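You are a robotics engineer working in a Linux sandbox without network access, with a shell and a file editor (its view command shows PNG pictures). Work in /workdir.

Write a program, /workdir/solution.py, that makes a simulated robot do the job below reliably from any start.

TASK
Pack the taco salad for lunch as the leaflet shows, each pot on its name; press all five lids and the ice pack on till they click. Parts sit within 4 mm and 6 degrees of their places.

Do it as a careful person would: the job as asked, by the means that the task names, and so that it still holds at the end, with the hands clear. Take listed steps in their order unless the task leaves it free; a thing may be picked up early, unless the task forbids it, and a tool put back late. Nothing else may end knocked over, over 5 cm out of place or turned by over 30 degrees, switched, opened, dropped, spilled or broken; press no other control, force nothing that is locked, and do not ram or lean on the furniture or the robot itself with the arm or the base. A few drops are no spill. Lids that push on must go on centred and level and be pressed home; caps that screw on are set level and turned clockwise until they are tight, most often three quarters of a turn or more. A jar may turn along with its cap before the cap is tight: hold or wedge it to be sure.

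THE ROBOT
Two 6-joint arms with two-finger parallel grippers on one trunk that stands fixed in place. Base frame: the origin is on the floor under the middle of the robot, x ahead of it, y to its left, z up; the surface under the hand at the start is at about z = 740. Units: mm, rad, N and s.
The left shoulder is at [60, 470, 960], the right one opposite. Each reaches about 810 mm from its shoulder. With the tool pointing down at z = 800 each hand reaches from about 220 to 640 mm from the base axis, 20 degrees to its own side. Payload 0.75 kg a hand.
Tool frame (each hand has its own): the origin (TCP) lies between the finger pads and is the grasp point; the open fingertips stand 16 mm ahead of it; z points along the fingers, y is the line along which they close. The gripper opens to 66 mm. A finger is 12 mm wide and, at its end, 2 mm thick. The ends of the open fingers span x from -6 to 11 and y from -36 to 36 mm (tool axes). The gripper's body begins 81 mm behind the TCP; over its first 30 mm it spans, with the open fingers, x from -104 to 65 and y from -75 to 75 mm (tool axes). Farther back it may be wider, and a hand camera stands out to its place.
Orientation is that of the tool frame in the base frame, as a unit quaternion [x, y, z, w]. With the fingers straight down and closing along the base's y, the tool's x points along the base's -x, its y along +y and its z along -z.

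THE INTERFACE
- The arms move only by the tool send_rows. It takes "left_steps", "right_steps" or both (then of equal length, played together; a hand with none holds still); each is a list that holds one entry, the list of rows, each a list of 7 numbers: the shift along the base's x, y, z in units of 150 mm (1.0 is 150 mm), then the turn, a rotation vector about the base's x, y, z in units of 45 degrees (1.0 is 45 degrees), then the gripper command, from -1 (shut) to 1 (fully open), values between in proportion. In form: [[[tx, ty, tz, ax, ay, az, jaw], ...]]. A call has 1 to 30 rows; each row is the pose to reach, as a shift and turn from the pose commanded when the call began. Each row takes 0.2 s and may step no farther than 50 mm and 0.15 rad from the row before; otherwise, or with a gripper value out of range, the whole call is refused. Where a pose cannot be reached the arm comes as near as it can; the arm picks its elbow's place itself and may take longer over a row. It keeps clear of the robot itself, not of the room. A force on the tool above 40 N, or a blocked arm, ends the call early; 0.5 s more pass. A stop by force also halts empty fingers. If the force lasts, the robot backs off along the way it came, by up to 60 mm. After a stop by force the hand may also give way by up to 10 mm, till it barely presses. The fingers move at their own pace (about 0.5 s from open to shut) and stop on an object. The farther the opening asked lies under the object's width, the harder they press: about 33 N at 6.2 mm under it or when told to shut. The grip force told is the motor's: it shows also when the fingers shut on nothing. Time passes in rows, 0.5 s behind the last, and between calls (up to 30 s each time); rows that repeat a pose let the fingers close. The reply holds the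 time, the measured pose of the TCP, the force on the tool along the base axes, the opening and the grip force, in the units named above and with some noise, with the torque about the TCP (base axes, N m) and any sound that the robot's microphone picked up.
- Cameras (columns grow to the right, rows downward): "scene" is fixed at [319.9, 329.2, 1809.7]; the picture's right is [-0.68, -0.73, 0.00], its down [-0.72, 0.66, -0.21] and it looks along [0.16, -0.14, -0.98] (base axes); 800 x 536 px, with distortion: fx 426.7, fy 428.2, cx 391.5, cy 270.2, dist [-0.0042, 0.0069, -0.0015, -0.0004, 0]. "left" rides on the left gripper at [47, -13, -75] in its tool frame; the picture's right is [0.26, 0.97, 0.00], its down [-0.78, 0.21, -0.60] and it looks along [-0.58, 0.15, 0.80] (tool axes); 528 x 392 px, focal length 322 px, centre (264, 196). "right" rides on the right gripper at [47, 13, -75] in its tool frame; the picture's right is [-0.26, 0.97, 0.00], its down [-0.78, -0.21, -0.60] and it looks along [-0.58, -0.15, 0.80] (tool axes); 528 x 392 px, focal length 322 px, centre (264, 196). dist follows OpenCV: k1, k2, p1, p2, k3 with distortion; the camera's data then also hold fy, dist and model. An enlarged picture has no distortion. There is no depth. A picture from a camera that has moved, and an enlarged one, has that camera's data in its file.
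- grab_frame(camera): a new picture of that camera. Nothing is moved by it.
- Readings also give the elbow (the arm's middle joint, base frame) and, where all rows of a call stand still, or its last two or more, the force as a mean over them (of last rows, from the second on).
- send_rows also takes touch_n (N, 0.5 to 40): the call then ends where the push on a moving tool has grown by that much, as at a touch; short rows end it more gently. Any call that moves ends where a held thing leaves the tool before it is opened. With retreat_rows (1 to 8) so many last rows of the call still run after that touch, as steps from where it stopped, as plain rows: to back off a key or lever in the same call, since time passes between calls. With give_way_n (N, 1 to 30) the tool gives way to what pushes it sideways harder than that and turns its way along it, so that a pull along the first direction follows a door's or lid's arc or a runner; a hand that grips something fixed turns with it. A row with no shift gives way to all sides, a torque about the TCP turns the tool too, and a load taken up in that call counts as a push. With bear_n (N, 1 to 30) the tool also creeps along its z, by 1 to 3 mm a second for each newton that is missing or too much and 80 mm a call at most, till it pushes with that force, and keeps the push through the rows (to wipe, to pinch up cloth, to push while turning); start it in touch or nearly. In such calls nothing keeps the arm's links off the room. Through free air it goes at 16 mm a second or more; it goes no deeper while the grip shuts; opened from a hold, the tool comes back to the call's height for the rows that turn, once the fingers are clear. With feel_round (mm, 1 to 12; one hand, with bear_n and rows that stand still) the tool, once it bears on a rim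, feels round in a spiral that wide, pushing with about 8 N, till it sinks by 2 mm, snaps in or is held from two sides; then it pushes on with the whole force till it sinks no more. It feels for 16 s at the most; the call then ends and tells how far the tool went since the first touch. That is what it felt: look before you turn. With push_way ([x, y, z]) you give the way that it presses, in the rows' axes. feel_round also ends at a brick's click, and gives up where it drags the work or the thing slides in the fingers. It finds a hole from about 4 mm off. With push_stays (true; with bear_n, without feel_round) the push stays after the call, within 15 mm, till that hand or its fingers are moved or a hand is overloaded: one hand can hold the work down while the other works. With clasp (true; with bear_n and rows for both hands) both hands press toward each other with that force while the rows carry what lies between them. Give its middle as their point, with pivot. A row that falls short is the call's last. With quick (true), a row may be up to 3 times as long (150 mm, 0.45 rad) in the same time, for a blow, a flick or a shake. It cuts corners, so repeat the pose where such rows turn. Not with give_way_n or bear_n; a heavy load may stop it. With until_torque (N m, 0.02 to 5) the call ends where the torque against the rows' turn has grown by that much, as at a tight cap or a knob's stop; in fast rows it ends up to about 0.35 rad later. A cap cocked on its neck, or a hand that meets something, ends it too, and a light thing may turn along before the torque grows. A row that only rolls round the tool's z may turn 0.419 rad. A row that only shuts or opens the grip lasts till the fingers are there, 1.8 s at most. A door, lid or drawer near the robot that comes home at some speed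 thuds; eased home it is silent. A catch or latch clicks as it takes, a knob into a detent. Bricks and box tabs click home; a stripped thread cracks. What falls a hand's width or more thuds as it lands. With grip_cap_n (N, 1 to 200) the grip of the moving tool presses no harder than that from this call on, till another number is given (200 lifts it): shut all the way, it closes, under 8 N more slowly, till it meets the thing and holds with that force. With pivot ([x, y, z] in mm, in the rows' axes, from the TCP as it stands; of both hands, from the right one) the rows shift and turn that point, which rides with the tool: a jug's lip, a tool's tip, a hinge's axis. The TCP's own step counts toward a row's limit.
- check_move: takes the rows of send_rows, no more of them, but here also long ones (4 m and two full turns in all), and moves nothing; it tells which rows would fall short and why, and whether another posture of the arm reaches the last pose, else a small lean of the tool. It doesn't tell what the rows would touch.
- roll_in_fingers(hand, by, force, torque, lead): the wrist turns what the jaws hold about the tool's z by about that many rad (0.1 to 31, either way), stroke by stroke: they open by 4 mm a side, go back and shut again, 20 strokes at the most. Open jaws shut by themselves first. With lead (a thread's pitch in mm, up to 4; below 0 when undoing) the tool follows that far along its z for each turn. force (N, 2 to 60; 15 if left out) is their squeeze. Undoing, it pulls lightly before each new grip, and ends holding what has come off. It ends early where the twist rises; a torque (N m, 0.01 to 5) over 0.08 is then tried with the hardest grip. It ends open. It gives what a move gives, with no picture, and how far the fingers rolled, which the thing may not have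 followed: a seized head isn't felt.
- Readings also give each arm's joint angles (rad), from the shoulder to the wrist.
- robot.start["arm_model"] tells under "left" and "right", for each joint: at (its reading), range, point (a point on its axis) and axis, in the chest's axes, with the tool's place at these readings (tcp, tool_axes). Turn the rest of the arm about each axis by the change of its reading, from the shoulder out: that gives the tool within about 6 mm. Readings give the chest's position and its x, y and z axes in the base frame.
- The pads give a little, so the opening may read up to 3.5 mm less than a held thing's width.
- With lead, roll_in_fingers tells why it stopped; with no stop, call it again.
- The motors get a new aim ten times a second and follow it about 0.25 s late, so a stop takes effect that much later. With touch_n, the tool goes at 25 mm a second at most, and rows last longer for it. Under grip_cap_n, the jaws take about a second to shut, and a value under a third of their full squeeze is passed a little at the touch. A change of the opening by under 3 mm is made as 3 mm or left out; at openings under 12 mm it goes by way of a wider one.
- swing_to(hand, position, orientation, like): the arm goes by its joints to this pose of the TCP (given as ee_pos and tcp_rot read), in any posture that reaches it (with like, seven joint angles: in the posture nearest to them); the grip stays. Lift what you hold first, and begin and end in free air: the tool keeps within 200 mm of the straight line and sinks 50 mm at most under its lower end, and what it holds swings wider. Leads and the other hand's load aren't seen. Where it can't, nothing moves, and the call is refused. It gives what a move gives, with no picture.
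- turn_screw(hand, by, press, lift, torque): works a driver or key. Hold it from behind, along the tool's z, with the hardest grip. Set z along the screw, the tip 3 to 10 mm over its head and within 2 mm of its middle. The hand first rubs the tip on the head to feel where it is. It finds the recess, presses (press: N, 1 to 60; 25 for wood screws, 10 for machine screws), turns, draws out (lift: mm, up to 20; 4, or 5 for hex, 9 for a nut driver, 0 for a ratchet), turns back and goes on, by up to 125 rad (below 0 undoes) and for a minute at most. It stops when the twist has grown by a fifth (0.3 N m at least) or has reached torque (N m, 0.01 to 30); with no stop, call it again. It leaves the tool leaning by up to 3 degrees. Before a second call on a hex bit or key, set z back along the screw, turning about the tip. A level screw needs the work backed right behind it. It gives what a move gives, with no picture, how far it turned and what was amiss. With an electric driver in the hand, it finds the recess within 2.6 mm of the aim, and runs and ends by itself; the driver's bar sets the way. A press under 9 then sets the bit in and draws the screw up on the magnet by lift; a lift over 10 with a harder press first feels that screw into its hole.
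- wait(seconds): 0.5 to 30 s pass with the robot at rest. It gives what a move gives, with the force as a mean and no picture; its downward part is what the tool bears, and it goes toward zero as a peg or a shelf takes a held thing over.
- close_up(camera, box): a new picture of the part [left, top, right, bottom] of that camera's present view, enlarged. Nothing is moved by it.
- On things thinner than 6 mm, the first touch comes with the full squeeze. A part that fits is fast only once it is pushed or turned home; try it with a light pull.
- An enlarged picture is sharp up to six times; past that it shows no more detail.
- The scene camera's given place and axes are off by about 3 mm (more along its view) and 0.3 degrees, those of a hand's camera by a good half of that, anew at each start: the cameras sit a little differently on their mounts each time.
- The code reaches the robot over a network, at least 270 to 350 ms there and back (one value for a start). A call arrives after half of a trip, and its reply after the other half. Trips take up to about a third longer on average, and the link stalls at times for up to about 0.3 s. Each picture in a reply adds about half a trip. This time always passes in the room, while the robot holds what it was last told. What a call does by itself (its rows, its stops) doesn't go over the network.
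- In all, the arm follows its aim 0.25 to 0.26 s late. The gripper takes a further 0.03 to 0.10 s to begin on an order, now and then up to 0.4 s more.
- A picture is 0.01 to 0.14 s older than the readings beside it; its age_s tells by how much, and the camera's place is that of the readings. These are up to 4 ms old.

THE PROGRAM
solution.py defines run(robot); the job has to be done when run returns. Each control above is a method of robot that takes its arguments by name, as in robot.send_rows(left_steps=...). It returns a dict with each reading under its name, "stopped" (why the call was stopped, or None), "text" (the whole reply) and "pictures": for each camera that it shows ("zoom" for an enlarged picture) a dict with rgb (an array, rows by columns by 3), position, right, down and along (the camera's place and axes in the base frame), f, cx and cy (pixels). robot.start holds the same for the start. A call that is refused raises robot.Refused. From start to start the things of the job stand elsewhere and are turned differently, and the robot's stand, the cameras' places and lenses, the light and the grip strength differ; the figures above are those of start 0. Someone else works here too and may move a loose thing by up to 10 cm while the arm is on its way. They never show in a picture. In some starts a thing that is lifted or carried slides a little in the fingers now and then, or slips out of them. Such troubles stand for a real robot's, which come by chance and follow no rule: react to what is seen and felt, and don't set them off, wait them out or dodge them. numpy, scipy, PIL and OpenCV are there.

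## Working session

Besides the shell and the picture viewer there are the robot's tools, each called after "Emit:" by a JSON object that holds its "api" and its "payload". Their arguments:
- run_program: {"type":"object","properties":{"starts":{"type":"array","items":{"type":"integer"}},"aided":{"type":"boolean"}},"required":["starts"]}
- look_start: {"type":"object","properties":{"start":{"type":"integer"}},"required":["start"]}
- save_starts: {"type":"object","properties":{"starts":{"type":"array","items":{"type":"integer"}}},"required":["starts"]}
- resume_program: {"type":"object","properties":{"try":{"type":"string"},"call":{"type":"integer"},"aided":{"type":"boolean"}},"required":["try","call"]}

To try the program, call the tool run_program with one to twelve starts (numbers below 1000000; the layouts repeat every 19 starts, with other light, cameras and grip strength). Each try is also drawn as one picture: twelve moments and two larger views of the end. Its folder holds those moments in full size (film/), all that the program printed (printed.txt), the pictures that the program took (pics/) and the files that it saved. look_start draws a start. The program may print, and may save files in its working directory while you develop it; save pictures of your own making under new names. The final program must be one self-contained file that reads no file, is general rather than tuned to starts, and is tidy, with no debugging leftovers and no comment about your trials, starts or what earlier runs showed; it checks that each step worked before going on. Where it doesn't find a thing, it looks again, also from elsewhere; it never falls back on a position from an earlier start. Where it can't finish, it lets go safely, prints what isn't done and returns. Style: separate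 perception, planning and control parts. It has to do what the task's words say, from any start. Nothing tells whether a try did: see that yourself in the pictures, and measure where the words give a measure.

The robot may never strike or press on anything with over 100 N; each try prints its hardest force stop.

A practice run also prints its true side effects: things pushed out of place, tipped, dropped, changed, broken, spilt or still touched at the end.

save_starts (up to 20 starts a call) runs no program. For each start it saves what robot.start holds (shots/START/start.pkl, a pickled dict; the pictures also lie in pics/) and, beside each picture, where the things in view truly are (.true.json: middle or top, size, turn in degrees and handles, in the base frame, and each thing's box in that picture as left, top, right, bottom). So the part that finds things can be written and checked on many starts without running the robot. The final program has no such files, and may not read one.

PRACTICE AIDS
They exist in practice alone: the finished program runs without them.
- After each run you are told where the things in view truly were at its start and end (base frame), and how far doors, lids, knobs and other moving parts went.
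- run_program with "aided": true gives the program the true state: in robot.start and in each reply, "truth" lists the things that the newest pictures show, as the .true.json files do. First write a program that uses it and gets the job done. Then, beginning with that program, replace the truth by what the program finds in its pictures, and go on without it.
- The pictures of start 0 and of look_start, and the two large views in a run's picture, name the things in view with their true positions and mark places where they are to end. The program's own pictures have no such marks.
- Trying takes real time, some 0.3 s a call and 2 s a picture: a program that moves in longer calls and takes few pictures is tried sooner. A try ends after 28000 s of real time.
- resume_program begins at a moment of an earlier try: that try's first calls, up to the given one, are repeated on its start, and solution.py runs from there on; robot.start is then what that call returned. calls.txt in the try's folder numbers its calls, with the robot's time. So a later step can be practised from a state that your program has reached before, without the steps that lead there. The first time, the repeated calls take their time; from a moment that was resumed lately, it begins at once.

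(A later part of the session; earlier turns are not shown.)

```bash
cd /workdir; cat src/50_control*
```

```text
# =====================================================================================================
# Control: kinematics, and motion that allows for the joints' friction
# =====================================================================================================

JOINTS = [0, 1, 3, 4, 5, 6]         # the entries of the joint readings that move
FULL_OPENING = 66.0
JOINT_PLAY = np.array([2.3, 0, 5.5, 1.9, 1.6, 2.2]) / 1000          # how far a joint trails its command, rad
PLAY_BY_LEVER = np.array([0, 2.85, 0, 0, 0, 0]) / 1e5               # and more for each mm of the hand's lever on it
SAG_BY_LEVER = np.array([0, 4.15, 2.7, 0, 0, 0]) / 1e5
JOINT_STIFFNESS = np.array([250, 350, 300, 80, 120, 40]) * 1000.0   # N mm / rad
ENCODER_STEP = 0.0015
JOINT_MARGIN = np.array([0.12, 0.035, 0.12, 0.12, 0.12, 0.2])
LEAST_BEND = 0.38                   # of the elbow
LEAST_WRIST_BEND = 0.12
STAND_FRONT, STAND_TOP = 180.0, 865.0       # of the robot's own stand, which the hand has to keep off
OPEN_HAND = hand_points(FULL_OPENING)


class Chain:
    """Forward and inverse kinematics of an arm, from the robot's own model of it."""

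    def __init__(self, model, chest):
        self.home = np.array(model['at'])[JOINTS]
        self.limits = np.array(model['range'])[JOINTS]
        self.points = carry(chest, model['point'])[JOINTS]
        self.axes = unit(np.array(model['axis'])[JOINTS] @ chest[:3, :3].T)
        self.tool = chest @ pose_of(model['tcp'], orthonormal(np.transpose(model['tool_axes'])))
        self.shoulder = self.points[1]

    def links(self, joints):
        link = np.eye(4)
        for point, axis, angle in zip(self.points, self.axes, joints - self.home):
            rotation = turn(axis * angle)
            link = link @ pose_of(point - rotation @ point, rotation)
            yield link

    def forward(self, joints):
        return list(self.links(joints))[-1] @ self.tool

    def jacobian(self, joints):
        links = list(self.links(joints))
        tip = (links[-1] @ self.tool)[:3, 3]
        axes = np.array([link[:3, :3] @ axis for link, axis in zip(links, self.axes)])
        points = np.array([carry(link, point) for link, point in zip(links, self.points)])
        return np.c_[np.cross(axes, tip - points), axes].T

    def solve(self, pose):
        """The elbow-up joint angles of a pose, or None if it is beyond the arm's length."""
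        axes = self.axes
        upper, fore = self.points[2] - self.shoulder, self.points[4] - self.points[2]
        motion = pose @ inverse(self.tool)
        wrist = carry(motion, self.points[4]) - self.shoulder
        cosine = (wrist @ wrist - upper @ upper - fore @ fore) / (2 * np.linalg.norm(upper) * np.linalg.norm(fore))
        if abs(cosine) >= 1:
            return None
        change = np.zeros(6)
        change[0] = angle_about(axes[0], upper + fore, wrist)
        change[2] = np.arccos(cosine) - angle_between(upper, fore)
        waist, elbow = turn(axes[0] * change[0]), turn(axes[2] * change[2])
        change[1] = angle_about(axes[1], upper + elbow @ fore, waist.T @ wrist)
        rest = (waist @ turn(axes[1] * change[1]) @ elbow).T @ motion[:3, :3]
        forearm, hand = axes[3] * np.sign(axes[3] @ fore), axes[5] * np.sign(axes[5] @ self.tool[:3, 2])
        change[4] = angle_between(forearm, rest @ hand) - angle_between(forearm, hand)
        pitch = turn(axes[4] * change[4])
        change[3] = angle_about(axes[3], pitch @ hand, rest @ hand)
        change[5] = turn_vector((turn(axes[3] * change[3]) @ pitch).T @ rest) @ axes[5]
        return wrapped(self.home + change)

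    def lead(self, joints, directions):
        """How far the command has to be ahead of the joints for them to get there, moving in these directions."""
        levers = -self.jacobian(joints)[2]
        return (JOINT_PLAY + PLAY_BY_LEVER * np.abs(levers)) * directions - SAG_BY_LEVER * levers

    def comfortable(self, joints):
        """Whether these angles keep clear of the joints' ends and of the singular postures."""
        return bool(joints is not None and np.all(joints > self.limits[:, 0] + JOINT_MARGIN)
                    and np.all(joints < self.limits[:, 1] - JOINT_MARGIN)
                    and joints[2] > LEAST_BEND and joints[4] > LEAST_WRIST_BEND and abs(joints[3]) < 1.45)


class Arm:
    """One arm. All poses given to it or asked of it are true poses of the hand, as far as they are known."""

    def __init__(self, robot, side):
        self.robot, self.side = robot, side
        start = robot.start
        self.chain = Chain(start['arm_model'][side], pose_of(start['chest position'], np.transpose(start['chest axes'])))
        self.hand = Hand(self.chain)
        self.trim, self.trim_gain = np.zeros(6), 0.7        # the pose step added to all commands, and how fast it is learnt
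        self.mount = HAND_CAMERA[side]
        self.jaw = FULL_OPENING
        self.grip = self.load = None        # how the fingers are set on a part, and that part once it is lifted
        self.clicks = 0
        self.parked = False
        self.take(start)
        self.command = self.hand.reading

    def take(self, reply):
        def value(name):
            return reply[f'{self.side}_{name}']

        reading = pose_of(value('ee_pos'), Rotation.from_quat(value('tcp_rot')).as_matrix())
        solved = self.chain.solve(reading)
        read = np.array(value('joint angles'))[JOINTS]
        self.hand.take(solved if solved is not None and np.abs(solved - read).max() < 0.02 else read, reading)
        self.opening = value('gripper_width')
        self.force = np.array(reply.get(f'{self.side}_mean force', value('force')))
        self.listen(reply)

    def listen(self, reply):
        self.clicks += any(sound in reply['text'] for sound in ('snap', 'click'))

    @property
    def pose(self):
        return self.hand.pose

    @property
    def joints(self):
        return self.hand.joints

    @property
    def holding(self):
        """Whether the fingers stand as wide as what they were set on."""
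        return self.grip is not None and -4.5 < self.opening - self.grip.handle.width < 3

    def joints_for(self, pose, rounds=3):
        """The joint readings at which the hand truly has this pose, or None."""
        joints = self.chain.solve(pose)
        if joints is None:
            joints = self.chain.solve(pose_of(0.85 * pose[:3, 3] + 0.15 * self.chain.shoulder, pose[:3, :3]))
        for _ in range(rounds):
            if joints is not None:
                joints = self.chain.solve(nudged(pose, -self.hand.error(joints)))
        return joints

    def strain(self, pose):
        """How awkward the pose is for this arm; infinite if it is out of reach."""
        joints = self.joints_for(pose, 1)
        if not self.chain.comfortable(joints):
            return np.inf
        if pose[0, 3] < STAND_FRONT + 150:
            points = carry(self.chain.forward(joints), OPEN_HAND)
            if np.any((points[:, 0] < STAND_FRONT) & (points[:, 2] < STAND_TOP)):
                return np.inf
        beyond = np.array([(0.8 - joints[2]) / 0.25, (0.5 - joints[4]) / 0.2, (abs(joints[5]) - 2.2) / 0.25])
        return np.sum(np.maximum(beyond, 0) ** 2) + (joints[5] / 2.5) ** 2

    def within_reach(self, pose):
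        """The pose, drawn toward the shoulder or pushed away from it as little as it takes to reach it,
        and turned about the vertical if that is not enough."""
        inward = unit((self.chain.shoulder - pose[:3, 3]) * [1, 1, 0])
        for swivel, shift in itertools.product((0, 0.3, -0.3, 0.7, -0.7), sorted(np.arange(-120, 160, 4), key=abs)):
            shifted = nudged(pose, np.r_[shift * inward, swivel * Z])
            if self.strain(shifted) < np.inf:
                return shifted
        raise Trouble(f'the {self.side} arm cannot take that pose')

    def underside(self, pose):
        """The height of the lowest point of the hand and its load at this pose."""
        load = self.load.shape.hulls(pose @ self.load.local) if self.load else []
        return np.vstack([carry(pose, hand_points(self.opening)), *load])[:, 2].min()

    def grab_frame(self):
        reply = self.robot.grab_frame(camera=self.side)
        self.listen(reply)
        return reply['pictures'][self.side]

    def command_for(self, joints, directions):
        return nudged(self.chain.forward(joints + self.chain.lead(joints, directions)), self.trim)

    def play(self, commands, **options):
        """Send these commanded poses as rows, splitting steps that are too long for one."""
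        poses, last = [], self.command
        for pose in commands:
            step = step_between(last, pose)
            count = int(max(np.linalg.norm(step[:3]) / 48, np.linalg.norm(step[3:]) / 0.145)) + 1
            poses += [nudged(last, step * (k + 1) / count) for k in range(count)]
            last = pose
        jaw = float(np.clip(2 * self.jaw / FULL_OPENING - 1, -1, 1))
        self.parked = False
        for batch in np.array_split(poses, len(poses) // 25 + 1):
            steps = [step_between(self.command, pose) / np.repeat([150, 45 * DEG], 3) for pose in batch]
            reply = self.robot.send_rows(**{f'{self.side}_steps': [[[*map(float, step), jaw] for step in steps]]}, **options)
            self.take(reply)
            self.command = batch[-1]
            if reply['stopped'] or 'out of reach' in reply['text']:
                self.command = self.hand.reading if 'the measured one' in reply['text'] else self.command_for(self.joints, 0)
                self.trim_gain = 0.7
                raise Trouble(f'the {self.side} arm stopped: {reply["stopped"] or "out of reach"}')

    def follow(self, path, free=True):
        """Move the joints along this path, leading each by its friction, and leave them at rest.
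        A move through free air also corrects the trim."""
        anchor, commands, directions = self.joints, [], np.zeros(6)
        for joints in path:
            moving = np.abs(joints - anchor) > 0.5 * ENCODER_STEP
            directions = np.where(moving, np.sign(joints - anchor), directions)
            anchor = np.where(moving, joints, anchor)
            commands.append(self.command_for(joints, directions))
        self.play(commands + [commands[-1]] * 2 + [self.command_for(path[-1], 0.3 * directions)] * 2)
        if free:
            self.trim += self.trim_gain * step_between(self.hand.reading, self.chain.forward(path[-1]))
            self.trim_gain = max(0.6 * self.trim_gain, 0.1)

    def path_to(self, poses):
        path = [self.joints_for(pose) for pose in poses]
        if any(joints is None or np.any(np.clip(joints, *self.chain.limits.T) != joints) or joints[2] < 0.25 for joints in path):
            raise Trouble(f'the {self.side} arm cannot reach that far')
        return path

    def line(self, goal, pace=15.0, free=True):
        """Move straight to the goal, by about `pace` mm a row."""
        start = self.pose
        step = step_between(start, goal)
        count = int(max(np.linalg.norm(step[:3]), 200 * np.linalg.norm(step[3:])) / pace) + 1
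        self.follow(self.path_to([nudged(start, step * (k + 1) / count) for k in range(count)]), free)

    def travel(self, goal):
        """Swing round the shoulder to the goal, no lower than the straight way there."""
        start, first, last = self.pose, self.joints, self.path_to([goal])[0]
        length = max(np.linalg.norm(goal[:3, 3] - start[:3, 3]) / 28, np.abs(last - first).max() / 0.1)
        path = []
        for share in (1 - np.cos(np.linspace(0, np.pi, int(1.3 * length) + 3)[1:-1])) / 2:
            joints = first + share * (last - first)
            height = self.underside(nudged(self.chain.forward(joints), self.hand.error(joints)))
            sag = (1 - share) * self.underside(start) + share * self.underside(goal) - height
            lifted = self.chain.solve(raised(self.chain.forward(joints), max(sag, 0)))
            path.append(lifted if self.chain.comfortable(lifted) and np.abs(lifted - joints).max() < 0.3 else joints)
        self.follow(path + [last])

    def settle(self, goal, tolerance=0.8, point=FINGER_END, tries=4):
        """Go to the goal and correct till this point of the hand is within the tolerance (mm) sideways."""
        for _ in range(tries):
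            miss = carry(goal, point) - carry(self.pose, point)
            turned = np.linalg.norm(step_between(self.pose, goal)[3:])
            if np.linalg.norm(miss * [1, 1, 0.5]) < tolerance and turned < tolerance * 0.8 * DEG:
                break
            self.line(goal, pace=10)

    def lower(self, goal, stride=5.0):
        """Go down toward the goal in short moves till something stops the hand; return the height left."""
        left = self.pose[2, 3] - goal[2, 3]
        while left > 1:
            aim = left - left / np.ceil(left / stride)
            self.line(raised(goal, aim), pace=4, free=False)
            before, left = left, self.pose[2, 3] - goal[2, 3]
            if before - left < 0.4 * (before - aim):
                self.push(goal, 6)
                before, left = left, self.pose[2, 3] - goal[2, 3]
                if before - left < 0.8:
                    break
        return left

    def push(self, over, force):
        """Press straight down with this force, while the hand keeps its place over that pose."""
        joints = self.path_to([raised(over, self.pose[2, 3] - over[2, 3])])[0]
        jacobian = self.chain.jacobian(joints)
        sinking = np.linalg.solve(jacobian, np.r_[-Z, 0, 0, 0])
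        torques = jacobian.T @ np.r_[-force * Z, np.cross(over[:3, :3] @ FINGER_END, -force * Z)]
        self.play([self.command_for(joints + torques / JOINT_STIFFNESS, np.clip(sinking / 0.0005, -1, 1))] * 4)

    def set_jaw(self, opening, squeeze=200):
        if opening != self.jaw:
            self.jaw = opening
            self.play([self.command] * 4, grip_cap_n=squeeze)

    def park_pose(self):
        return pose_of(self.chain.shoulder + [215, 30 * np.sign(self.chain.shoulder[1]), 70], hand_rotation(0, 0))

    def park(self):
        """Swing out to the arm's own side, clear of the table. This also makes the command known again."""
        pose, like = self.park_pose(), np.zeros(7)
        like[JOINTS] = self.chain.solve(pose)
        self.take(self.robot.swing_to(hand=self.side, position=pose[:3, 3].tolist(), like=like.tolist(),
                                      orientation=Rotation.from_matrix(pose[:3, :3]).as_quat().tolist()))
        self.command, self.parked = pose, True
        self.trim, self.trim_gain = np.zeros(6), 0.3
```

```bash
cd /workdir; cat src/60_planning*
```

```text
# =====================================================================================================
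# Planning: how to hold each part, which arm carries it, and where there is room
# =====================================================================================================

LEANS = np.arange(-18, 43, 6) * DEG
EASY_REACH = 575.0          # from the shoulder to the wrist
HAND_LENGTH = 200.0         # from the wrist to the TCP
RELAY_COST = 6.0


def lean_cost(lean):
    return (lean / (22 * DEG)) ** 2 + (lean / (28 * DEG)) ** 6 + 2 * (lean < 0)


@dataclass
class Handle:
    """A place where the fingers can take a part, in the part's frame."""
    point: tuple            # the fingers' middle line passes through it
    low: float              # the height of the fingertips
    width: float
    opening: float          # of the fingers as they come and go
    squeeze: float
    headings: tuple = (0.0,)
    most_lean: float = 37 * DEG
    cost: float = 0.0

    def grips(self):
        for lean, heading in itertools.product(LEANS[LEANS <= self.most_lean], self.headings):
            rotation = hand_rotation(heading, lean)
            tip = self.point + rotation[:, 2] * (self.point[2] - self.low - 5 * abs(np.sin(lean))) / np.cos(lean)
            yield Grip(self, pose_of(tip - rotation @ FINGER_END, rotation), self.cost + lean_cost(lean))


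@dataclass
class Grip:
    handle: Handle
    hand: np.ndarray        # the hand's pose in the part's frame
    cost: float

    def turned(self, yaw):
        return replace(self, hand=spin(yaw) @ self.hand)


SIDEWAYS = (np.pi / 2, -np.pi / 2)
HANDLES = {
    Holder: [Handle((0, 0, 26), 4.5, 11.4, 28, 200, most_lean=19 * DEG),
             Handle((-22, 0, 26), 20.5, 6, 22, 200, SIDEWAYS, cost=1)],
    Pot: [Handle((0, 0, 34), 26, 46, 58, 14)],
    PotLid: [Handle((0, 0, 7), 2, 53.3, 64, 20)],
    Fork: [Handle((-8, 0, 7), 1.5, 11, 24, 20, (0, np.pi))],
    IcePack: [Handle((0, 0, 15), 9, 46, 60, 200)],
    TubLid: [Handle((0, 0, 17), 12.5, 53.3, 66, 200),
             Handle((-35, 0, 17), 12.5, 53.3, 66, 200, cost=2)]
    + [Handle((-57, y, 17), 12.5, 3, 24, 200, SIDEWAYS, 43 * DEG, cost=4 + abs(y) / 5) for y in (0, -12, 12)],
    Tub: [Handle((x, -78.5, 82), 72, 3, 24, 200, (0, np.pi), cost=abs(x) / 40) for x in (-60, -30, 0, 30, 60)]
    + [Handle((-98.5, y, 82), 72, 3, 24, 200, SIDEWAYS, cost=abs(y) / 40) for y in (-45, 0, 45)],
}


@dataclass
class Carry:
    """An arm takes a part with a grip and sets it down, turned by so much from the target."""
    part: Part
    arm: Arm
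    grip: Grip
    target: np.ndarray
    turn: float
    cost: float


def clearance(hand, opening, obstacles):
    points = carry(hand, hand_points(opening))
    near = [part for part in obstacles if apart(part.pose, hand) < 150 + np.hypot(*part.shape.half)]
    return min([points[:, 2].min() - TABLE] + [part.distance(points).min() for part in near])


def pose_cost(arm, hand, opening, obstacles):
    """How awkward and how cramped it is for the hand to come down to this pose."""
    if np.linalg.norm(hand[:3, 3] - HAND_LENGTH * hand[:3, 2] - arm.chain.shoulder) > 630:
        return np.inf
    strain = arm.strain(raised(hand, 45))
    if strain == np.inf or arm.strain(hand) == np.inf:
        return np.inf
    room = clearance(hand, opening, obstacles)
    return strain + max(6 - room, 0) ** 2 / 12 + 5 * max(-room, 0) if room > -3 else np.inf


def easiest_turn(arm, pose, grip, turns, obstacles):
    return min((pose_cost(arm, pose @ grip.turned(yaw).hand, grip.handle.opening, obstacles), yaw) for yaw in turns)


class CarryPlanner:
    """Plans carries of one part among these obstacles."""

    def __init__(self, part, obstacles):
        self.part, self.shape, self.obstacles = part, part.shape, obstacles
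        self.grips = sorted((grip for handle in HANDLES[type(self.shape)] for grip in handle.grips()), key=lambda grip: grip.cost)
        self.known = {}

    def end(self, arm, pose, grip):
        key = arm.side, pose.tobytes(), id(grip)
            self.known[key] = easiest_turn(arm, pose, grip, self.shape.turns, self.obstacles)

    def plan(self, arms, source, target, limit=np.inf):
        """The easiest way for one of these arms to take the part from the source to the target, or None."""
        best = None
        for grip, arm in itertools.product(self.grips, arms):
            if grip.cost >= limit:
                break
            taking, first = self.end(arm, source, grip)
            if grip.cost + taking < limit:
                setting, second = self.end(arm, target, grip)
                if grip.cost + taking + setting < limit:
                    limit = grip.cost + taking + setting
                    best = Carry(self.part, arm, grip.turned(first), target, second - first, limit)
        return best

    def plan_relay(self, arms, target, bounds, limit):
        """A carry to a stop on the way, from which the part can be taken with a better grip or by the
        other arm; or None."""
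        source, round_part = self.part.pose, len(self.shape.turns) > 2
        giver = min(arms, key=lambda arm: np.linalg.norm(arm.chain.shoulder - source[:3, 3]))
        options = []
        for yaw in [0.0] if round_part else np.arange(0, 2 * np.pi / len(self.shape.turns), 15 * DEG):
            places = resting_places(self.shape, yaw, self.obstacles, bounds)
            for taker in arms:
                costs = (reach_cost(giver, places) + reach_cost(taker, places, None if round_part else yaw)
                         + reach_cost(taker, target[:2, 3]) + np.linalg.norm(places - target[:3, 3], axis=1) / 400)
                options += [(costs[k], taker, flat_pose(places[k], yaw)) for k in np.argsort(costs)[:40:5]]
        best, tried = None, 0
        for _, taker, stop in sorted(options, key=lambda option: option[0]):
            second = self.plan([taker], stop, target, limit)
            first = second and self.plan([giver], source, stop, limit - second.cost)
            if first:
                best, limit = first, first.cost + second.cost
            tried += best is not None
            if tried > (5 if round_part else 25):
                break
        return best


def plan_poke(arms, point, obstacles):
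    """The arm, and the turn of its hand, to touch this point from above with the shut fingertips."""
    options = []
    for grip, arm in itertools.product(Handle(Z, 0, 0, 0, 0).grips(), arms):
        cost, yaw = easiest_turn(arm, pose_of(point), grip, Pot.turns, obstacles)
        options.append((cost + grip.cost + 3 * arm.parked, arm, grip.turned(yaw).hand[:3, :3]))
    cost, arm, rotation = min(options, key=lambda option: option[0])
    if cost == np.inf:
        raise Trouble('no hand can get at the place to press')
    return arm, rotation


def places_near(shape, source, obstacles, bounds):
    """Poses at which the part could lie, the nearest to the source first."""
    options = []
    for swivel in np.array([0] if len(shape.turns) > 2 else [0, 30, -30, 60, -60, 90]) * DEG:
        places = resting_places(shape, yaw_of(source) + swivel, obstacles, bounds)
        costs = np.linalg.norm(places - source[:3, 3], axis=1) + 30 * abs(swivel)
        options += [(costs[k], flat_pose(places[k], yaw_of(source) + swivel)) for k in np.argsort(costs)[:300:5]]
    return [place for _, place in sorted(options, key=lambda option: option[0])]


def plan_rest(arm, source, obstacles, bounds):
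    """A place where the arm can lay down its load as it holds it: where it took it, or near there."""
    load = arm.load
    grip = replace(arm.grip, hand=inverse(load.local))
    things = [part for part in obstacles if not isinstance(part.shape, Board)]
    fit_source = (tilt_of(source) < 3 * DEG and source[2, 3] < TABLE + 10
                  and footprint_room(load.shape, source[None, :2, 3], yaw_of(source), things)[0] > -2)
    for place in [levelled(source)] * int(fit_source) + places_near(load.shape, source, obstacles, bounds):
        cost, yaw = easiest_turn(arm, place, grip, load.shape.turns, obstacles)
        if cost < 15:
            return place @ spin(yaw)
    raise Trouble(f'there is no place to lay down the {load.name}')


def footprint_room(shape, places, yaw, obstacles):
    """For each place, the least gap between the part's outline and these things, seen from above."""
    edge = carry(spin(yaw), np.vstack([shape.contour(0, spacing=12)[0], shape.contour(0, min(shape.half) / 2, 25)[0]]))
    room = np.full(len(places), np.inf)
    for other in obstacles:
        local = carry(inverse(levelled(other.pose)), np.c_[places, np.zeros(len(places))][:, None] + edge)
        room = np.minimum(room, outline_distance(local, other.shape.half, other.shape.corner).min(1))
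    return room


def known_table(parts):
    """The corners of the stretch of table that the things themselves show to be there."""
    points = np.vstack([carry(part.pose, part.shape.contour(0)[0]) for part in parts])[:, :2]
    return points.min(0), points.max(0)


def places_on_table(shape, yaw, bounds, spacing):
    extent = np.abs(turn(Z * yaw)[:2, :2]) @ shape.half
    return np.array(list(itertools.product(*(np.arange(low, high, spacing) for low, high in zip(bounds[0] + extent, bounds[1] - extent)))))


def reach_cost(arm, places, heading=None):
    """A quick guess at the cost of the lean that it takes to reach these places: along this line, or any."""
    ways = places[..., :2] - arm.chain.shoulder[:2]
    distance = np.linalg.norm(ways, axis=-1)
    along = distance if heading is None else np.abs(ways @ [np.cos(heading), np.sin(heading)])
    spare = EASY_REACH ** 2 - distance ** 2 + along ** 2
    shift = along - np.sign(spare) * np.sqrt(np.abs(spare))
    return lean_cost(np.clip(shift, 0, None) / HAND_LENGTH * 1.05) + (np.maximum(distance - 500, 0) / 100) ** 2


def plan_tub_place(arms, tub, obstacles, bounds):
    """Where to draw the tub so that the left arm, and if it can be the right one too, works in it at ease."""
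    def awkwardness(places, yaw):
        wells = places[:, None] + Holder.wells @ turn(Z * yaw)[:2, :2].T
        left, right = (np.c_[reach_cost(arm, wells), np.tile(reach_cost(arm, places, yaw), (3, 1)).T] for arm in arms)
        return left[:, :5].sum(1) + np.minimum(right, left + RELAY_COST + 3).sum(1)

    here, heading = tub.pose[:2, 3], yaw_of(tub.pose)
    margin = min(14, footprint_room(tub.shape, here[None], heading, obstacles)[0] - 0.5)
    best, least = None, awkwardness(here[None], heading)[0] - 3
    for swivel in np.arange(-48, 49, 12) * DEG:
        places = places_on_table(tub.shape, heading + swivel, bounds, 12)
        places = places[np.linalg.norm(places - here, axis=1) < 260]
        room = footprint_room(tub.shape, places, heading + swivel, obstacles)
        for share in np.linspace(0.1, 0.9, 7):
            way = footprint_room(tub.shape, here + share * (places - here), heading + share * swivel, obstacles)
            room = np.where(way < margin, -1, room)
        costs = (awkwardness(places, heading + swivel) + np.linalg.norm(places - here, axis=1) / 200 + abs(swivel) * 3
                 + (np.maximum(30 - room, 0) / 15) ** 2 + np.where(room < 14, np.inf, 0))
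        if len(costs) and costs.min() < least:
            best, least = flat_pose([*places[np.argmin(costs)], tub.pose[2, 3]], heading + swivel), costs.min()
    return best


def resting_places(shape, yaw, obstacles, bounds):
    """Free places, with their height, where the part would lie flat on the table or on a board."""
    boards = [other for other in obstacles if isinstance(other.shape, Board)]
    places = places_on_table(shape, yaw, bounds, max(shape.half[0] / 7, 7))
    found = [np.c_[places, np.full(len(places), TABLE)][footprint_room(shape, places, yaw, boards) > 5]]
    edge = carry(spin(yaw), shape.contour(0, spacing=8)[0])
    extents = edge @ outline(1, 1, 1, 0, spacing=0.5)[1].T
    for board in boards:
        grid = itertools.product(*(np.arange(-half, half, max(shape.half[0] / 7, 7)) for half in board.shape.half), [0])
        places = carry(flat_pose([*board.pose[:2, 3], TABLE], yaw_of(board.pose)), list(grid))
        borne = board.distance(places[:, None] + edge) < -3
        steady = np.where(borne[..., None], extents, -np.inf).max(1).min(1) > 0.7 * min(shape.half)
        found.append(places[steady & (borne.all(1) | isinstance(shape, TubLid))] + Z * Board.height)
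    places = np.vstack(found)
    return places[footprint_room(shape, places[:, :2], yaw, [other for other in obstacles if other not in boards]) > 12]


@dataclass(eq=False)
class Seat:
    """Where a part belongs on its base. Heights are counted from there."""
    part: Part
    base: Part
    offset: tuple           # in the base's frame
    landmark: Part          # the large part that is measured to find the seat
    entry: float            # the height at which the part meets the base if it is off centre
    rest: float = 0.0       # the height at which it lies till it is pressed
    slack: float = 4.0      # the most by which it may be found higher than that
    play: float = 0.3       # how far it can shift in the seat
    presses: int = 0        # how many more times it may be pressed; none once it has clicked

    @property
    def pose(self):
        return self.base.pose @ pose_of(self.offset)

    @property
    def misfit(self):
        """How far the part is from its seat: sideways, above its resting height, and turned."""
        pose = inverse(self.pose) @ self.part.pose
        height = carry(pose, self.part.shape.contour(0)[0] / 2)[:, 2].max() - self.rest
        turned = 0 if len(self.part.shape.turns) > 2 else wrapped(yaw_of(pose), 2 * np.pi / len(self.part.shape.turns))
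        return np.linalg.norm(pose[:2, 3]), height, np.hypot(tilt_of(pose), turned)

    @property
    def ideal(self):
        """The pose that agrees best with the part's estimate, among those that it can have in the seat."""
        pose = inverse(self.pose) @ self.part.pose
        place = [*np.clip(pose[:2, 3], -self.play, self.play), self.rest if self.presses else 0]
        return self.pose @ flat_pose(place, yaw_of(pose))


def plan_holder_seat(world):
    return Seat(world.holder, world.tub, (0, 0, Tub.ledge), world.tub, Tub.height - Tub.ledge, slack=6, play=1.5)


def plan_filling(world, names):
    """The seats that follow the holder's, in the leaflet's order. The lids are shared out from left to right."""
    holder, tub = world.holder, world.tub
    pots = [Seat(world.pots[name], holder, (*well, Holder.label_z), holder, Holder.ring_top - Holder.label_z)
            for name, well in zip(names, Holder.wells)]
    pairs = zip(sorted(pots, key=lambda seat: -seat.pose[1, 3]), sorted(world.lids, key=lambda lid: -lid.pose[1, 3]))
    lids = [Seat(lid, pot.part, (0, 0, Pot.height - 9), holder, 9, rest=1, slack=3, presses=3) for pot, lid in pairs]
    return [*pots, *lids,
            Seat(world.fork, holder, (1, 0, Holder.cradle_floor), holder, 12, play=3),
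            Seat(world.tub_lid, tub, (0, 0, Tub.height - 9), tub, 9, rest=1, presses=3),
            Seat(world.ice, world.tub_lid, (0, 0, TubLid.height), world.tub_lid, 10, rest=6, slack=3.5, presses=3)]


def plan_clearing(arms, seat, obstacles, bounds):
    """A carry that takes a small loose part off the stop which the seat's part needs, or None."""
    part = seat.part
    for blocker in [other for other in obstacles if other.base is None and not other.shape.large]:
        others = [other for other in obstacles if other is not blocker]
        relay = CarryPlanner(part, others).plan_relay(arms, seat.pose, bounds, np.inf)
        if relay:
            reserved = Part('stop', Shape())
            reserved.local, reserved.shape.half = relay.target, np.add(part.shape.half, 10)
            planner = CarryPlanner(blocker, others + [part])
            places = places_near(blocker.shape, blocker.pose, others + [part, reserved], bounds)
            plan = next(filter(None, (planner.plan(arms, blocker.pose, place, 10) for place in places)), None)
            if plan:
                return plan
    return None


def plan_carry(arms, seat, obstacles, bounds):
    """The next carry on the way to filling this seat, and whether it ends there."""
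    planner = CarryPlanner(seat.part, obstacles)
    direct = planner.plan(arms, seat.part.pose, seat.pose)
    limit = direct.cost - RELAY_COST if direct else np.inf
    plan = limit > 2 and planner.plan_relay(arms, seat.pose, bounds, limit) or direct or plan_clearing(arms, seat, obstacles, bounds)
    if not plan:
        raise Trouble(f'there is no way to carry the {seat.part.name}')
    return plan, plan is direct
```

```bash
cd /workdir; cat src/65_handling* src/70_job*
```

```text
# =====================================================================================================
# Control: getting about, and handling the parts by sight and touch
# =====================================================================================================

PRESS_FORCES = (8, 13, 17, 21, 25, 28, 31)
HOPS = [(0, 0), (0, 0)] + [(radius * np.cos(angle), radius * np.sin(angle))
                           for radius, first in ((1.8, 0), (3.4, 30)) for angle in (first + np.array([0, 180, 60, 240, 120, 300])) * DEG]


class Hands:
    def __init__(self, arms, world):
        self.arms, self.world = arms, world

    # ---- getting about

    def headroom(self, arm, hand):
        """How far the hand, with its load, is above the height at which it may travel."""
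        tops = [part.pose[2, 3] + part.shape.height for part in self.world.parts]
        return arm.underside(hand) - max(tops + [TABLE + Tub.height]) - 25

    def aloft(self, arm, hand):
        return arm.within_reach(raised(hand, max(-self.headroom(arm, hand), 0)))

    def rise(self, arm):
        height = -self.headroom(arm, arm.pose)
        if height > 8:
            if height > 45:
                arm.line(arm.within_reach(raised(arm.pose, 40)), free=False)
            arm.line(self.aloft(arm, arm.pose), pace=20)

    def withdraw(self, arm):
        if not arm.parked:
            self.rise(arm)
            arm.travel(arm.park_pose())
            arm.park()

    def fly(self, arm, goal):
        """Go up, over and down to the goal, with the other arm out of the way."""
        for other in self.arms:
            if other is not arm:
                self.withdraw(other)
        self.rise(arm)
        over = self.aloft(arm, goal)
        arm.travel(over)
        if np.linalg.norm(over[:3, 3] - goal[:3, 3]) > 3:
            arm.line(goal)

    def descend(self, arm, goal):
        """From a vantage, move across till over the goal and then down to it."""
        above = arm.within_reach(raised(goal, max(-self.headroom(arm, goal) - 12, 0)))
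        arm.line(above)
        if np.linalg.norm(above[:3, 3] - goal[:3, 3]) > 1:
            arm.line(goal)

    # ---- looking

    def look(self, arm, part):
        picture = self.world.photograph(arm)
        seen = self.world.measure(picture, part)
        if not seen and not (seen is None and part is arm.load and arm.holding):
            raise Trouble(f'the {part.name} is not seen where it should be')
        return picture

    def go_to_vantage(self, arm, hand, part):
        """Go to where the camera sees the part that the hand will meet at this pose."""
        back = 20 + 0.45 * part.shape.half[0]
        pose = hand @ pose_of([back, 0, -2 * back])
        self.fly(arm, arm.within_reach(pose @ pose_of([0, 0, min(self.headroom(arm, pose), 0) / -hand[2, 2]])))

    def go_to_look_past_load(self, arm, hand):
        """Go to where the camera sees, beyond the load, the place that this will have at that pose."""
        sights = arm.load.shape.hulls(hand @ arm.load.local)[0] - carry(hand, arm.mount[:3, 3])
        ahead = unit(-hand[:3, 0] * [1, 1, 0])
        slope = np.max(sights @ ahead / np.maximum(-sights[:, 2], 40))
        height = max(-self.headroom(arm, hand), 0)
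        self.fly(arm, arm.within_reach(pose_of(Z * height - ahead * min(slope * height + 45, 150)) @ hand))

    # ---- taking and letting go

    def grasp(self, arm, part, grip):
        """Look once more from close by, go down and close the fingers on the part."""
        handle, height = grip.handle, 15
        while clearance(raised(part.pose @ grip.hand, height), FULL_OPENING, self.world.parts) < 7:
            height += 3
        self.descend(arm, raised(part.pose @ grip.hand, height))
        self.look(arm, part)
        arm.set_jaw(handle.opening)
        goal = part.pose @ grip.hand
        arm.settle(raised(goal, height - 3), 1.2)
        if arm.lower(goal, 8) > 3.5:
            raise Trouble(f'the fingers came down on something by the {part.name}')
        arm.settle(goal, 1.5, tries=1)
        arm.grip = grip
        arm.set_jaw(0, handle.squeeze)
        self.world.jostle(part)
        if not arm.holding:
            raise Trouble(f'the fingers missed the {part.name}')

    def lift(self, arm, part):
        arm.load = part
        self.world.put_in_hand(part, arm.hand, arm.grip.hand)
        arm.line(raised(arm.pose, 25), pace=8)
        self.look(arm, part)

    def lay_down(self, arm, place):
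        """Set the load down on the table or a board."""
        part = arm.load
        self.fly(arm, raised(place @ inverse(part.local), 15))
        self.world.measure(self.world.photograph(arm), part)
        arm.lower(raised(place @ inverse(part.local), -4))
        self.let_go(arm)

    def let_go(self, arm, base=None):
        """Open the fingers no more than it takes, go up clear of everything, and open them fully."""
        part, arm.load = arm.load, None
        if part is not None and base is not None:
            self.world.put(part, part.pose, doubt_about(part.shape, 2, 2, 1.5), base)
        elif part is not None:
            self.world.put(part, levelled(part.pose), doubt_about(part.shape, 3, 3, 1))
        if arm.grip is not None:
            arm.set_jaw(arm.grip.handle.opening)
            arm.grip = None
        self.rise(arm)
        arm.set_jaw(FULL_OPENING)

    def slide(self, arm, part, place):
        """Draw the part that the fingers pinch along the table to this place."""
        shift = flat_pose([*place[:2, 3], 0], yaw_of(place)) @ inverse(flat_pose([*part.pose[:2, 3], 0], yaw_of(part.pose)))
        arm.line(shift @ arm.pose, pace=8, free=False)
        self.world.put(part, levelled(shift @ part.pose), doubt_about(part.shape, 6, 0.3, 0.05))
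        self.let_go(arm)

    # ---- fitting and pressing

    def insert(self, arm, seat, yaw):
        """Set the load into its seat. While it stops on the rim, lift it, look again and try a little aside."""
        part, world = arm.load, self.world

        def goal(height, shift=(0, 0)):
            return pose_of([*shift, height]) @ seat.pose @ spin(yaw) @ inverse(part.local)

        def look():
            picture = self.look(arm, part)
            seen = world.measure(picture, seat.landmark)
            if seen and seat.base is not seat.landmark:
                world.measure(picture, seat.base)
            return seen

        for count, shift in enumerate(HOPS[:8] if part.shape.large else HOPS):
            if part.shape.large and count == 0:
                self.fly(arm, goal(seat.entry + 7))
            elif not part.shape.large and count % 4 == 0:
                self.go_to_look_past_load(arm, goal(0))
                if look() is False:
                    raise Trouble(f'the {seat.landmark.name} is not seen where it should be')
                if pose_cost(arm, goal(0), arm.grip.handle.opening, world.others(part)) > 40:
                    raise Trouble(f'the {part.name} cannot be put in as it is held')
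                self.descend(arm, goal(seat.entry + 7))
            look()
            arm.settle(goal(seat.entry + 3, shift), 0.5, part.local[:3, 3])
            arm.lower(goal(seat.rest - 3, shift))
            world.jostle(seat.base)
            self.look(arm, part)
            if seat.misfit[1] < seat.slack:
                arm.push(arm.pose, 0)
                return self.let_go(arm, seat.base)
            arm.line(raised(arm.pose, 10), free=False)
        raise Trouble(f'the {part.name} does not go into its seat')

    def press(self, seat):
        """Press on the middle of the part with the shut fingertips, harder and harder till it clicks."""
        part = seat.part
        arm, rotation = plan_poke(self.arms, carry(part.pose, Z * part.shape.height), self.world.others(part))
        low_edge = FINGER_END - X * np.clip(rotation[2, 0] * 100, -5, 5)

        def touch(height):
            return pose_of(carry(part.pose, Z * (part.shape.height + height)) - rotation @ low_edge, rotation)

        self.go_to_vantage(arm, touch(0), part)
        self.look(arm, part)
        self.descend(arm, touch(25))
        self.look(arm, part)
        arm.set_jaw(0)
        arm.settle(touch(5), 1)
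        clicks = arm.clicks
        if arm.lower(touch(-4), 4) < 1.5 and arm.lower(touch(-12), 4) < 1.5:
            raise Trouble(f'the fingers did not meet the {part.name}')
        for force in PRESS_FORCES:
            if arm.clicks == clicks:
                arm.push(touch(0), force)
        arm.push(touch(0), 1)
        self.world.jostle(part)
        self.let_go(arm)
        return arm.clicks > clicks


# =====================================================================================================
# The job
# =====================================================================================================

MOST_STEPS, MOST_TROUBLES = 130, 20
LOOKOUTS = [(320, 330), (320, -280), (320, 90), (320, -60), (450, 420), (450, -380), (450, 200), (450, -150)]


class Job:
    """Works step by step. Each step is chosen from the state of things, so that one which fails is repeated."""

    def __init__(self, robot):
        self.robot = robot
        self.arms = [Arm(robot, side) for side in ('left', 'right')]
        self.world = World([arm.hand for arm in self.arms])
        self.hands = Hands(self.arms, self.world)
        self.seats = [plan_holder_seat(self.world)]
        self.unmounted, self.uncalibrated = list(self.arms), list(self.arms)
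        self.names = self.bounds = self.source = self.tub_place = None
        self.troubles = 0
        self.muddled = True

    def next_step(self):
        world = self.world
        if self.muddled:
            return self.take_stock
        if self.uncalibrated:
            return self.calibrate
        if world.tub_lid.base is None and (self.tub_place is None or apart(self.tub_place, world.tub.pose) > 20):
            return self.draw_tub_near
        for seat in self.seats:
            if seat.part.base is not seat.base:
                return partial(self.carry, seat)
            if not seat.part.checked:
                return partial(self.inspect, seat)
            if seat.presses:
                return partial(self.press, seat)
        if len(self.seats) == 1:
            return lambda: self.seats.extend(plan_filling(world, self.names))
        return None

    def work(self):
        for _ in range(MOST_STEPS):
            step = self.next_step()
            if step is None:
                return
            try:
                step()
            except (Trouble, self.robot.Refused) as trouble:
                print(f'Trouble: {trouble}')
                self.troubles, self.muddled = self.troubles + 1, True
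                if self.troubles > MOST_TROUBLES:
                    return

    def finish(self):
        """Lay down whatever is still held, move the arms clear, and say what is not done."""
        for arm in self.arms:
            for action in (self.unload, self.hands.let_go, self.hands.withdraw):
                try:
                    action(arm)
                except (Trouble, self.robot.Refused) as trouble:
                    print(f'Trouble: {trouble}')
        undone = [part.name for part in self.world.everything if not part.checked and part not in [self.world.tub, *self.world.boards]]
        print('Not packed: ' + ', '.join(undone) if undone else 'The lunch is packed.')

    def start(self):
        for arm in self.arms:
            self.check_mount(arm)
            arm.park()

    # ---- taking stock

    def check_mount(self, arm):
        mount = find_mount(arm) if arm in self.unmounted else None
        if mount is not None:
            arm.mount = mount
            self.unmounted.remove(arm)

    def take_stock(self):
        """Lay down what is held, get the hands clear, and find all loose things."""
        for arm in self.arms:
            self.unload(arm)
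        for arm in self.arms:
            self.hands.let_go(arm)
            self.hands.withdraw(arm)
        self.survey()
        self.muddled = False

    def unload(self, arm):
        if arm.load is not None and not arm.holding:
            print(f'The {arm.load.name} has slipped out of the fingers.')
            self.world.lose(arm.load)
            arm.load = None
        if arm.load is not None:
            self.hands.lay_down(arm, plan_rest(arm, self.source, self.world.parts, self.bounds))

    def views(self):
        """Views of the table: from the scene camera, and from the hands at one lookout after another."""
        yield self.world.scan_by_scene_camera(self.robot)
        for x, y in LOOKOUTS:
            arm = self.arms[y < 0]
            self.hands.fly(arm, arm.within_reach(pose_of([x, y, TABLE + 280], hand_rotation(0, -12 * DEG))))
            yield self.world.scan_by_hand(arm)

    def survey(self):
        world = self.world
        missing = [part for part in world.everything if part.base is None]
        for count, view in enumerate(self.views()):
            missing = world.find_all(view, missing)
            sought = [part for part in missing if part not in world.boards or (part.local is None and count < 4)]
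            if not sought:
                break
        unknown = [part.name for part in missing if part.local is None and part not in world.boards]
        if unknown:
            raise Trouble(f'not found: {", ".join(unknown)}')
        if self.bounds is None:
            self.bounds = known_table(world.parts)

    def calibrate(self):
        """Look at a large flat part from several sides to learn how a hand truly stands; read the holder's labels."""
        world, arm = self.world, self.uncalibrated[-1]
        part = sorted([world.holder, world.tub_lid], key=lambda part: -part.pose[1, 3])[self.arms.index(arm)]
        bearing = np.arctan2(*(part.pose[:3, 3] - arm.chain.shoulder)[1::-1])
        readings, views = [], 0
        for swivel, lean in np.array([(0, 0), (55, 0), (-55, 0), (0, 20), (25, -12), (-25, -12)]) * DEG:
            hand = pose_of(part.pose[:3, 3], hand_rotation(bearing + swivel, lean)) @ pose_of([70, 0, -170])
            self.hands.fly(arm, self.hands.aloft(arm, hand))
            self.check_mount(arm)
            picture = world.photograph(arm)
            if world.measure(picture, part) and world.measure(picture, part):
                views += 1
                readings += [label_scores(picture, part)] if part is world.holder else []
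            if views >= 4:
                break
        else:
            raise Trouble(f'the {arm.side} camera does not see the {part.name} well')
        if readings:
            self.names = read_names(readings)
        self.uncalibrated.remove(arm)

    # ---- packing

    def draw_tub_near(self):
        """Pinch the tub's wall and slide it to where the arms can work in it."""
        world, hands, tub, arm = self.world, self.hands, self.world.tub, self.arms[0]
        planned = tub.pose
        place = plan_tub_place(self.arms, tub, world.others(tub), self.bounds)
        planner = CarryPlanner(tub, world.others(tub))
        planner.grips = [grip for grip in planner.grips if clearance(tub.pose @ grip.hand, grip.handle.opening, world.parts) > 2]
        plan = place is not None and planner.plan([arm], tub.pose, place)
        if not plan:
            self.tub_place = tub.pose
            return
        rotation = (tub.pose @ plan.grip.hand)[:3, :3]
        hands.go_to_vantage(arm, pose_of(tub.pose[:3, 3] + Z * Tub.height, rotation), tub)
        hands.look(arm, tub)
        if apart(tub.pose, planned) < 15:
            hands.grasp(arm, tub, plan.grip)
            hands.slide(arm, tub, place)
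            hands.go_to_vantage(arm, pose_of(tub.pose[:3, 3] + Z * Tub.height, arm.pose[:3, :3]), tub)
            hands.look(arm, tub)
            self.tub_place = place

    def carry(self, seat):
        """Take the part to its seat, or do the next carry that this calls for."""
        plan, final = plan_carry(self.arms, seat, self.world.others(seat.part), self.bounds)
        hands, arm, part = self.hands, plan.arm, plan.part
        source, target = part.pose, seat.pose
        if final and part.shape.large:
            hand = raised(seat.pose @ plan.grip.turned(plan.turn).hand, seat.entry + 10)
            hands.go_to_vantage(arm, hand, seat.landmark)
            hands.look(arm, seat.landmark)
            hands.descend(arm, raised(hand, 20))
            hands.look(arm, seat.landmark)
        hands.go_to_vantage(arm, part.pose @ plan.grip.hand, part)
        hands.look(arm, part)
        if max(apart(part.pose, source), apart(seat.pose, target)) > 15 or angle_between(part.pose[:3, 2], source[:3, 2]) > 5 * DEG:
            return
        hands.grasp(arm, part, plan.grip)
        self.source = part.pose
        hands.lift(arm, part)
        if not final:
            return hands.lay_down(arm, plan.target @ spin(plan.turn))
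        clicks = arm.clicks
        hands.insert(arm, seat, plan.turn)
        if arm.clicks > clicks:
            seat.presses = 0

    def inspect(self, seat):
        """See whether the part sits well; one that does not counts as loose again."""
        world, part = self.world, seat.part
        arm = min(self.arms, key=lambda arm: (arm.parked, np.linalg.norm(arm.chain.shoulder - part.pose[:3, 3])))
        heading = np.arctan2(*(part.pose[:3, 3] - arm.chain.shoulder)[1::-1])
        top = carry(part.pose, Z * part.shape.height)
        self.hands.go_to_vantage(arm, pose_of(top, hand_rotation(heading, 0)), part if part.shape.large else seat.landmark)
        picture = world.photograph(arm)
        world.measure(picture, seat.landmark)
        seen = world.measure(picture, part)
        sideways, height, turned = seat.misfit
        if seen and sideways < 3.5 and abs(height) < seat.slack + seat.rest and turned < 5 * DEG:
            world.put(part, seat.ideal, doubt_about(part.shape, min(seat.play, 0.7), 0.4, 0.2), seat.base)
            part.checked = True
        else:
            world.put(part, part.pose, doubt_about(part.shape, 2, 2, 2))
            if not seen:
                raise Trouble(f'the {part.name} is not seen in its seat')

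    def press(self, seat):
        clicked = self.hands.press(seat)
        seat.presses = 0 if clicked else seat.presses - 1
        self.world.put(seat.part, seat.ideal, doubt_about(seat.part.shape, 1, 1, 1), seat.base)
        if not clicked:
            print(f'The {seat.part.name} has not clicked.')


def run(robot):
    job = Job(robot)
    job.start()
    job.work()
    job.finish()
```

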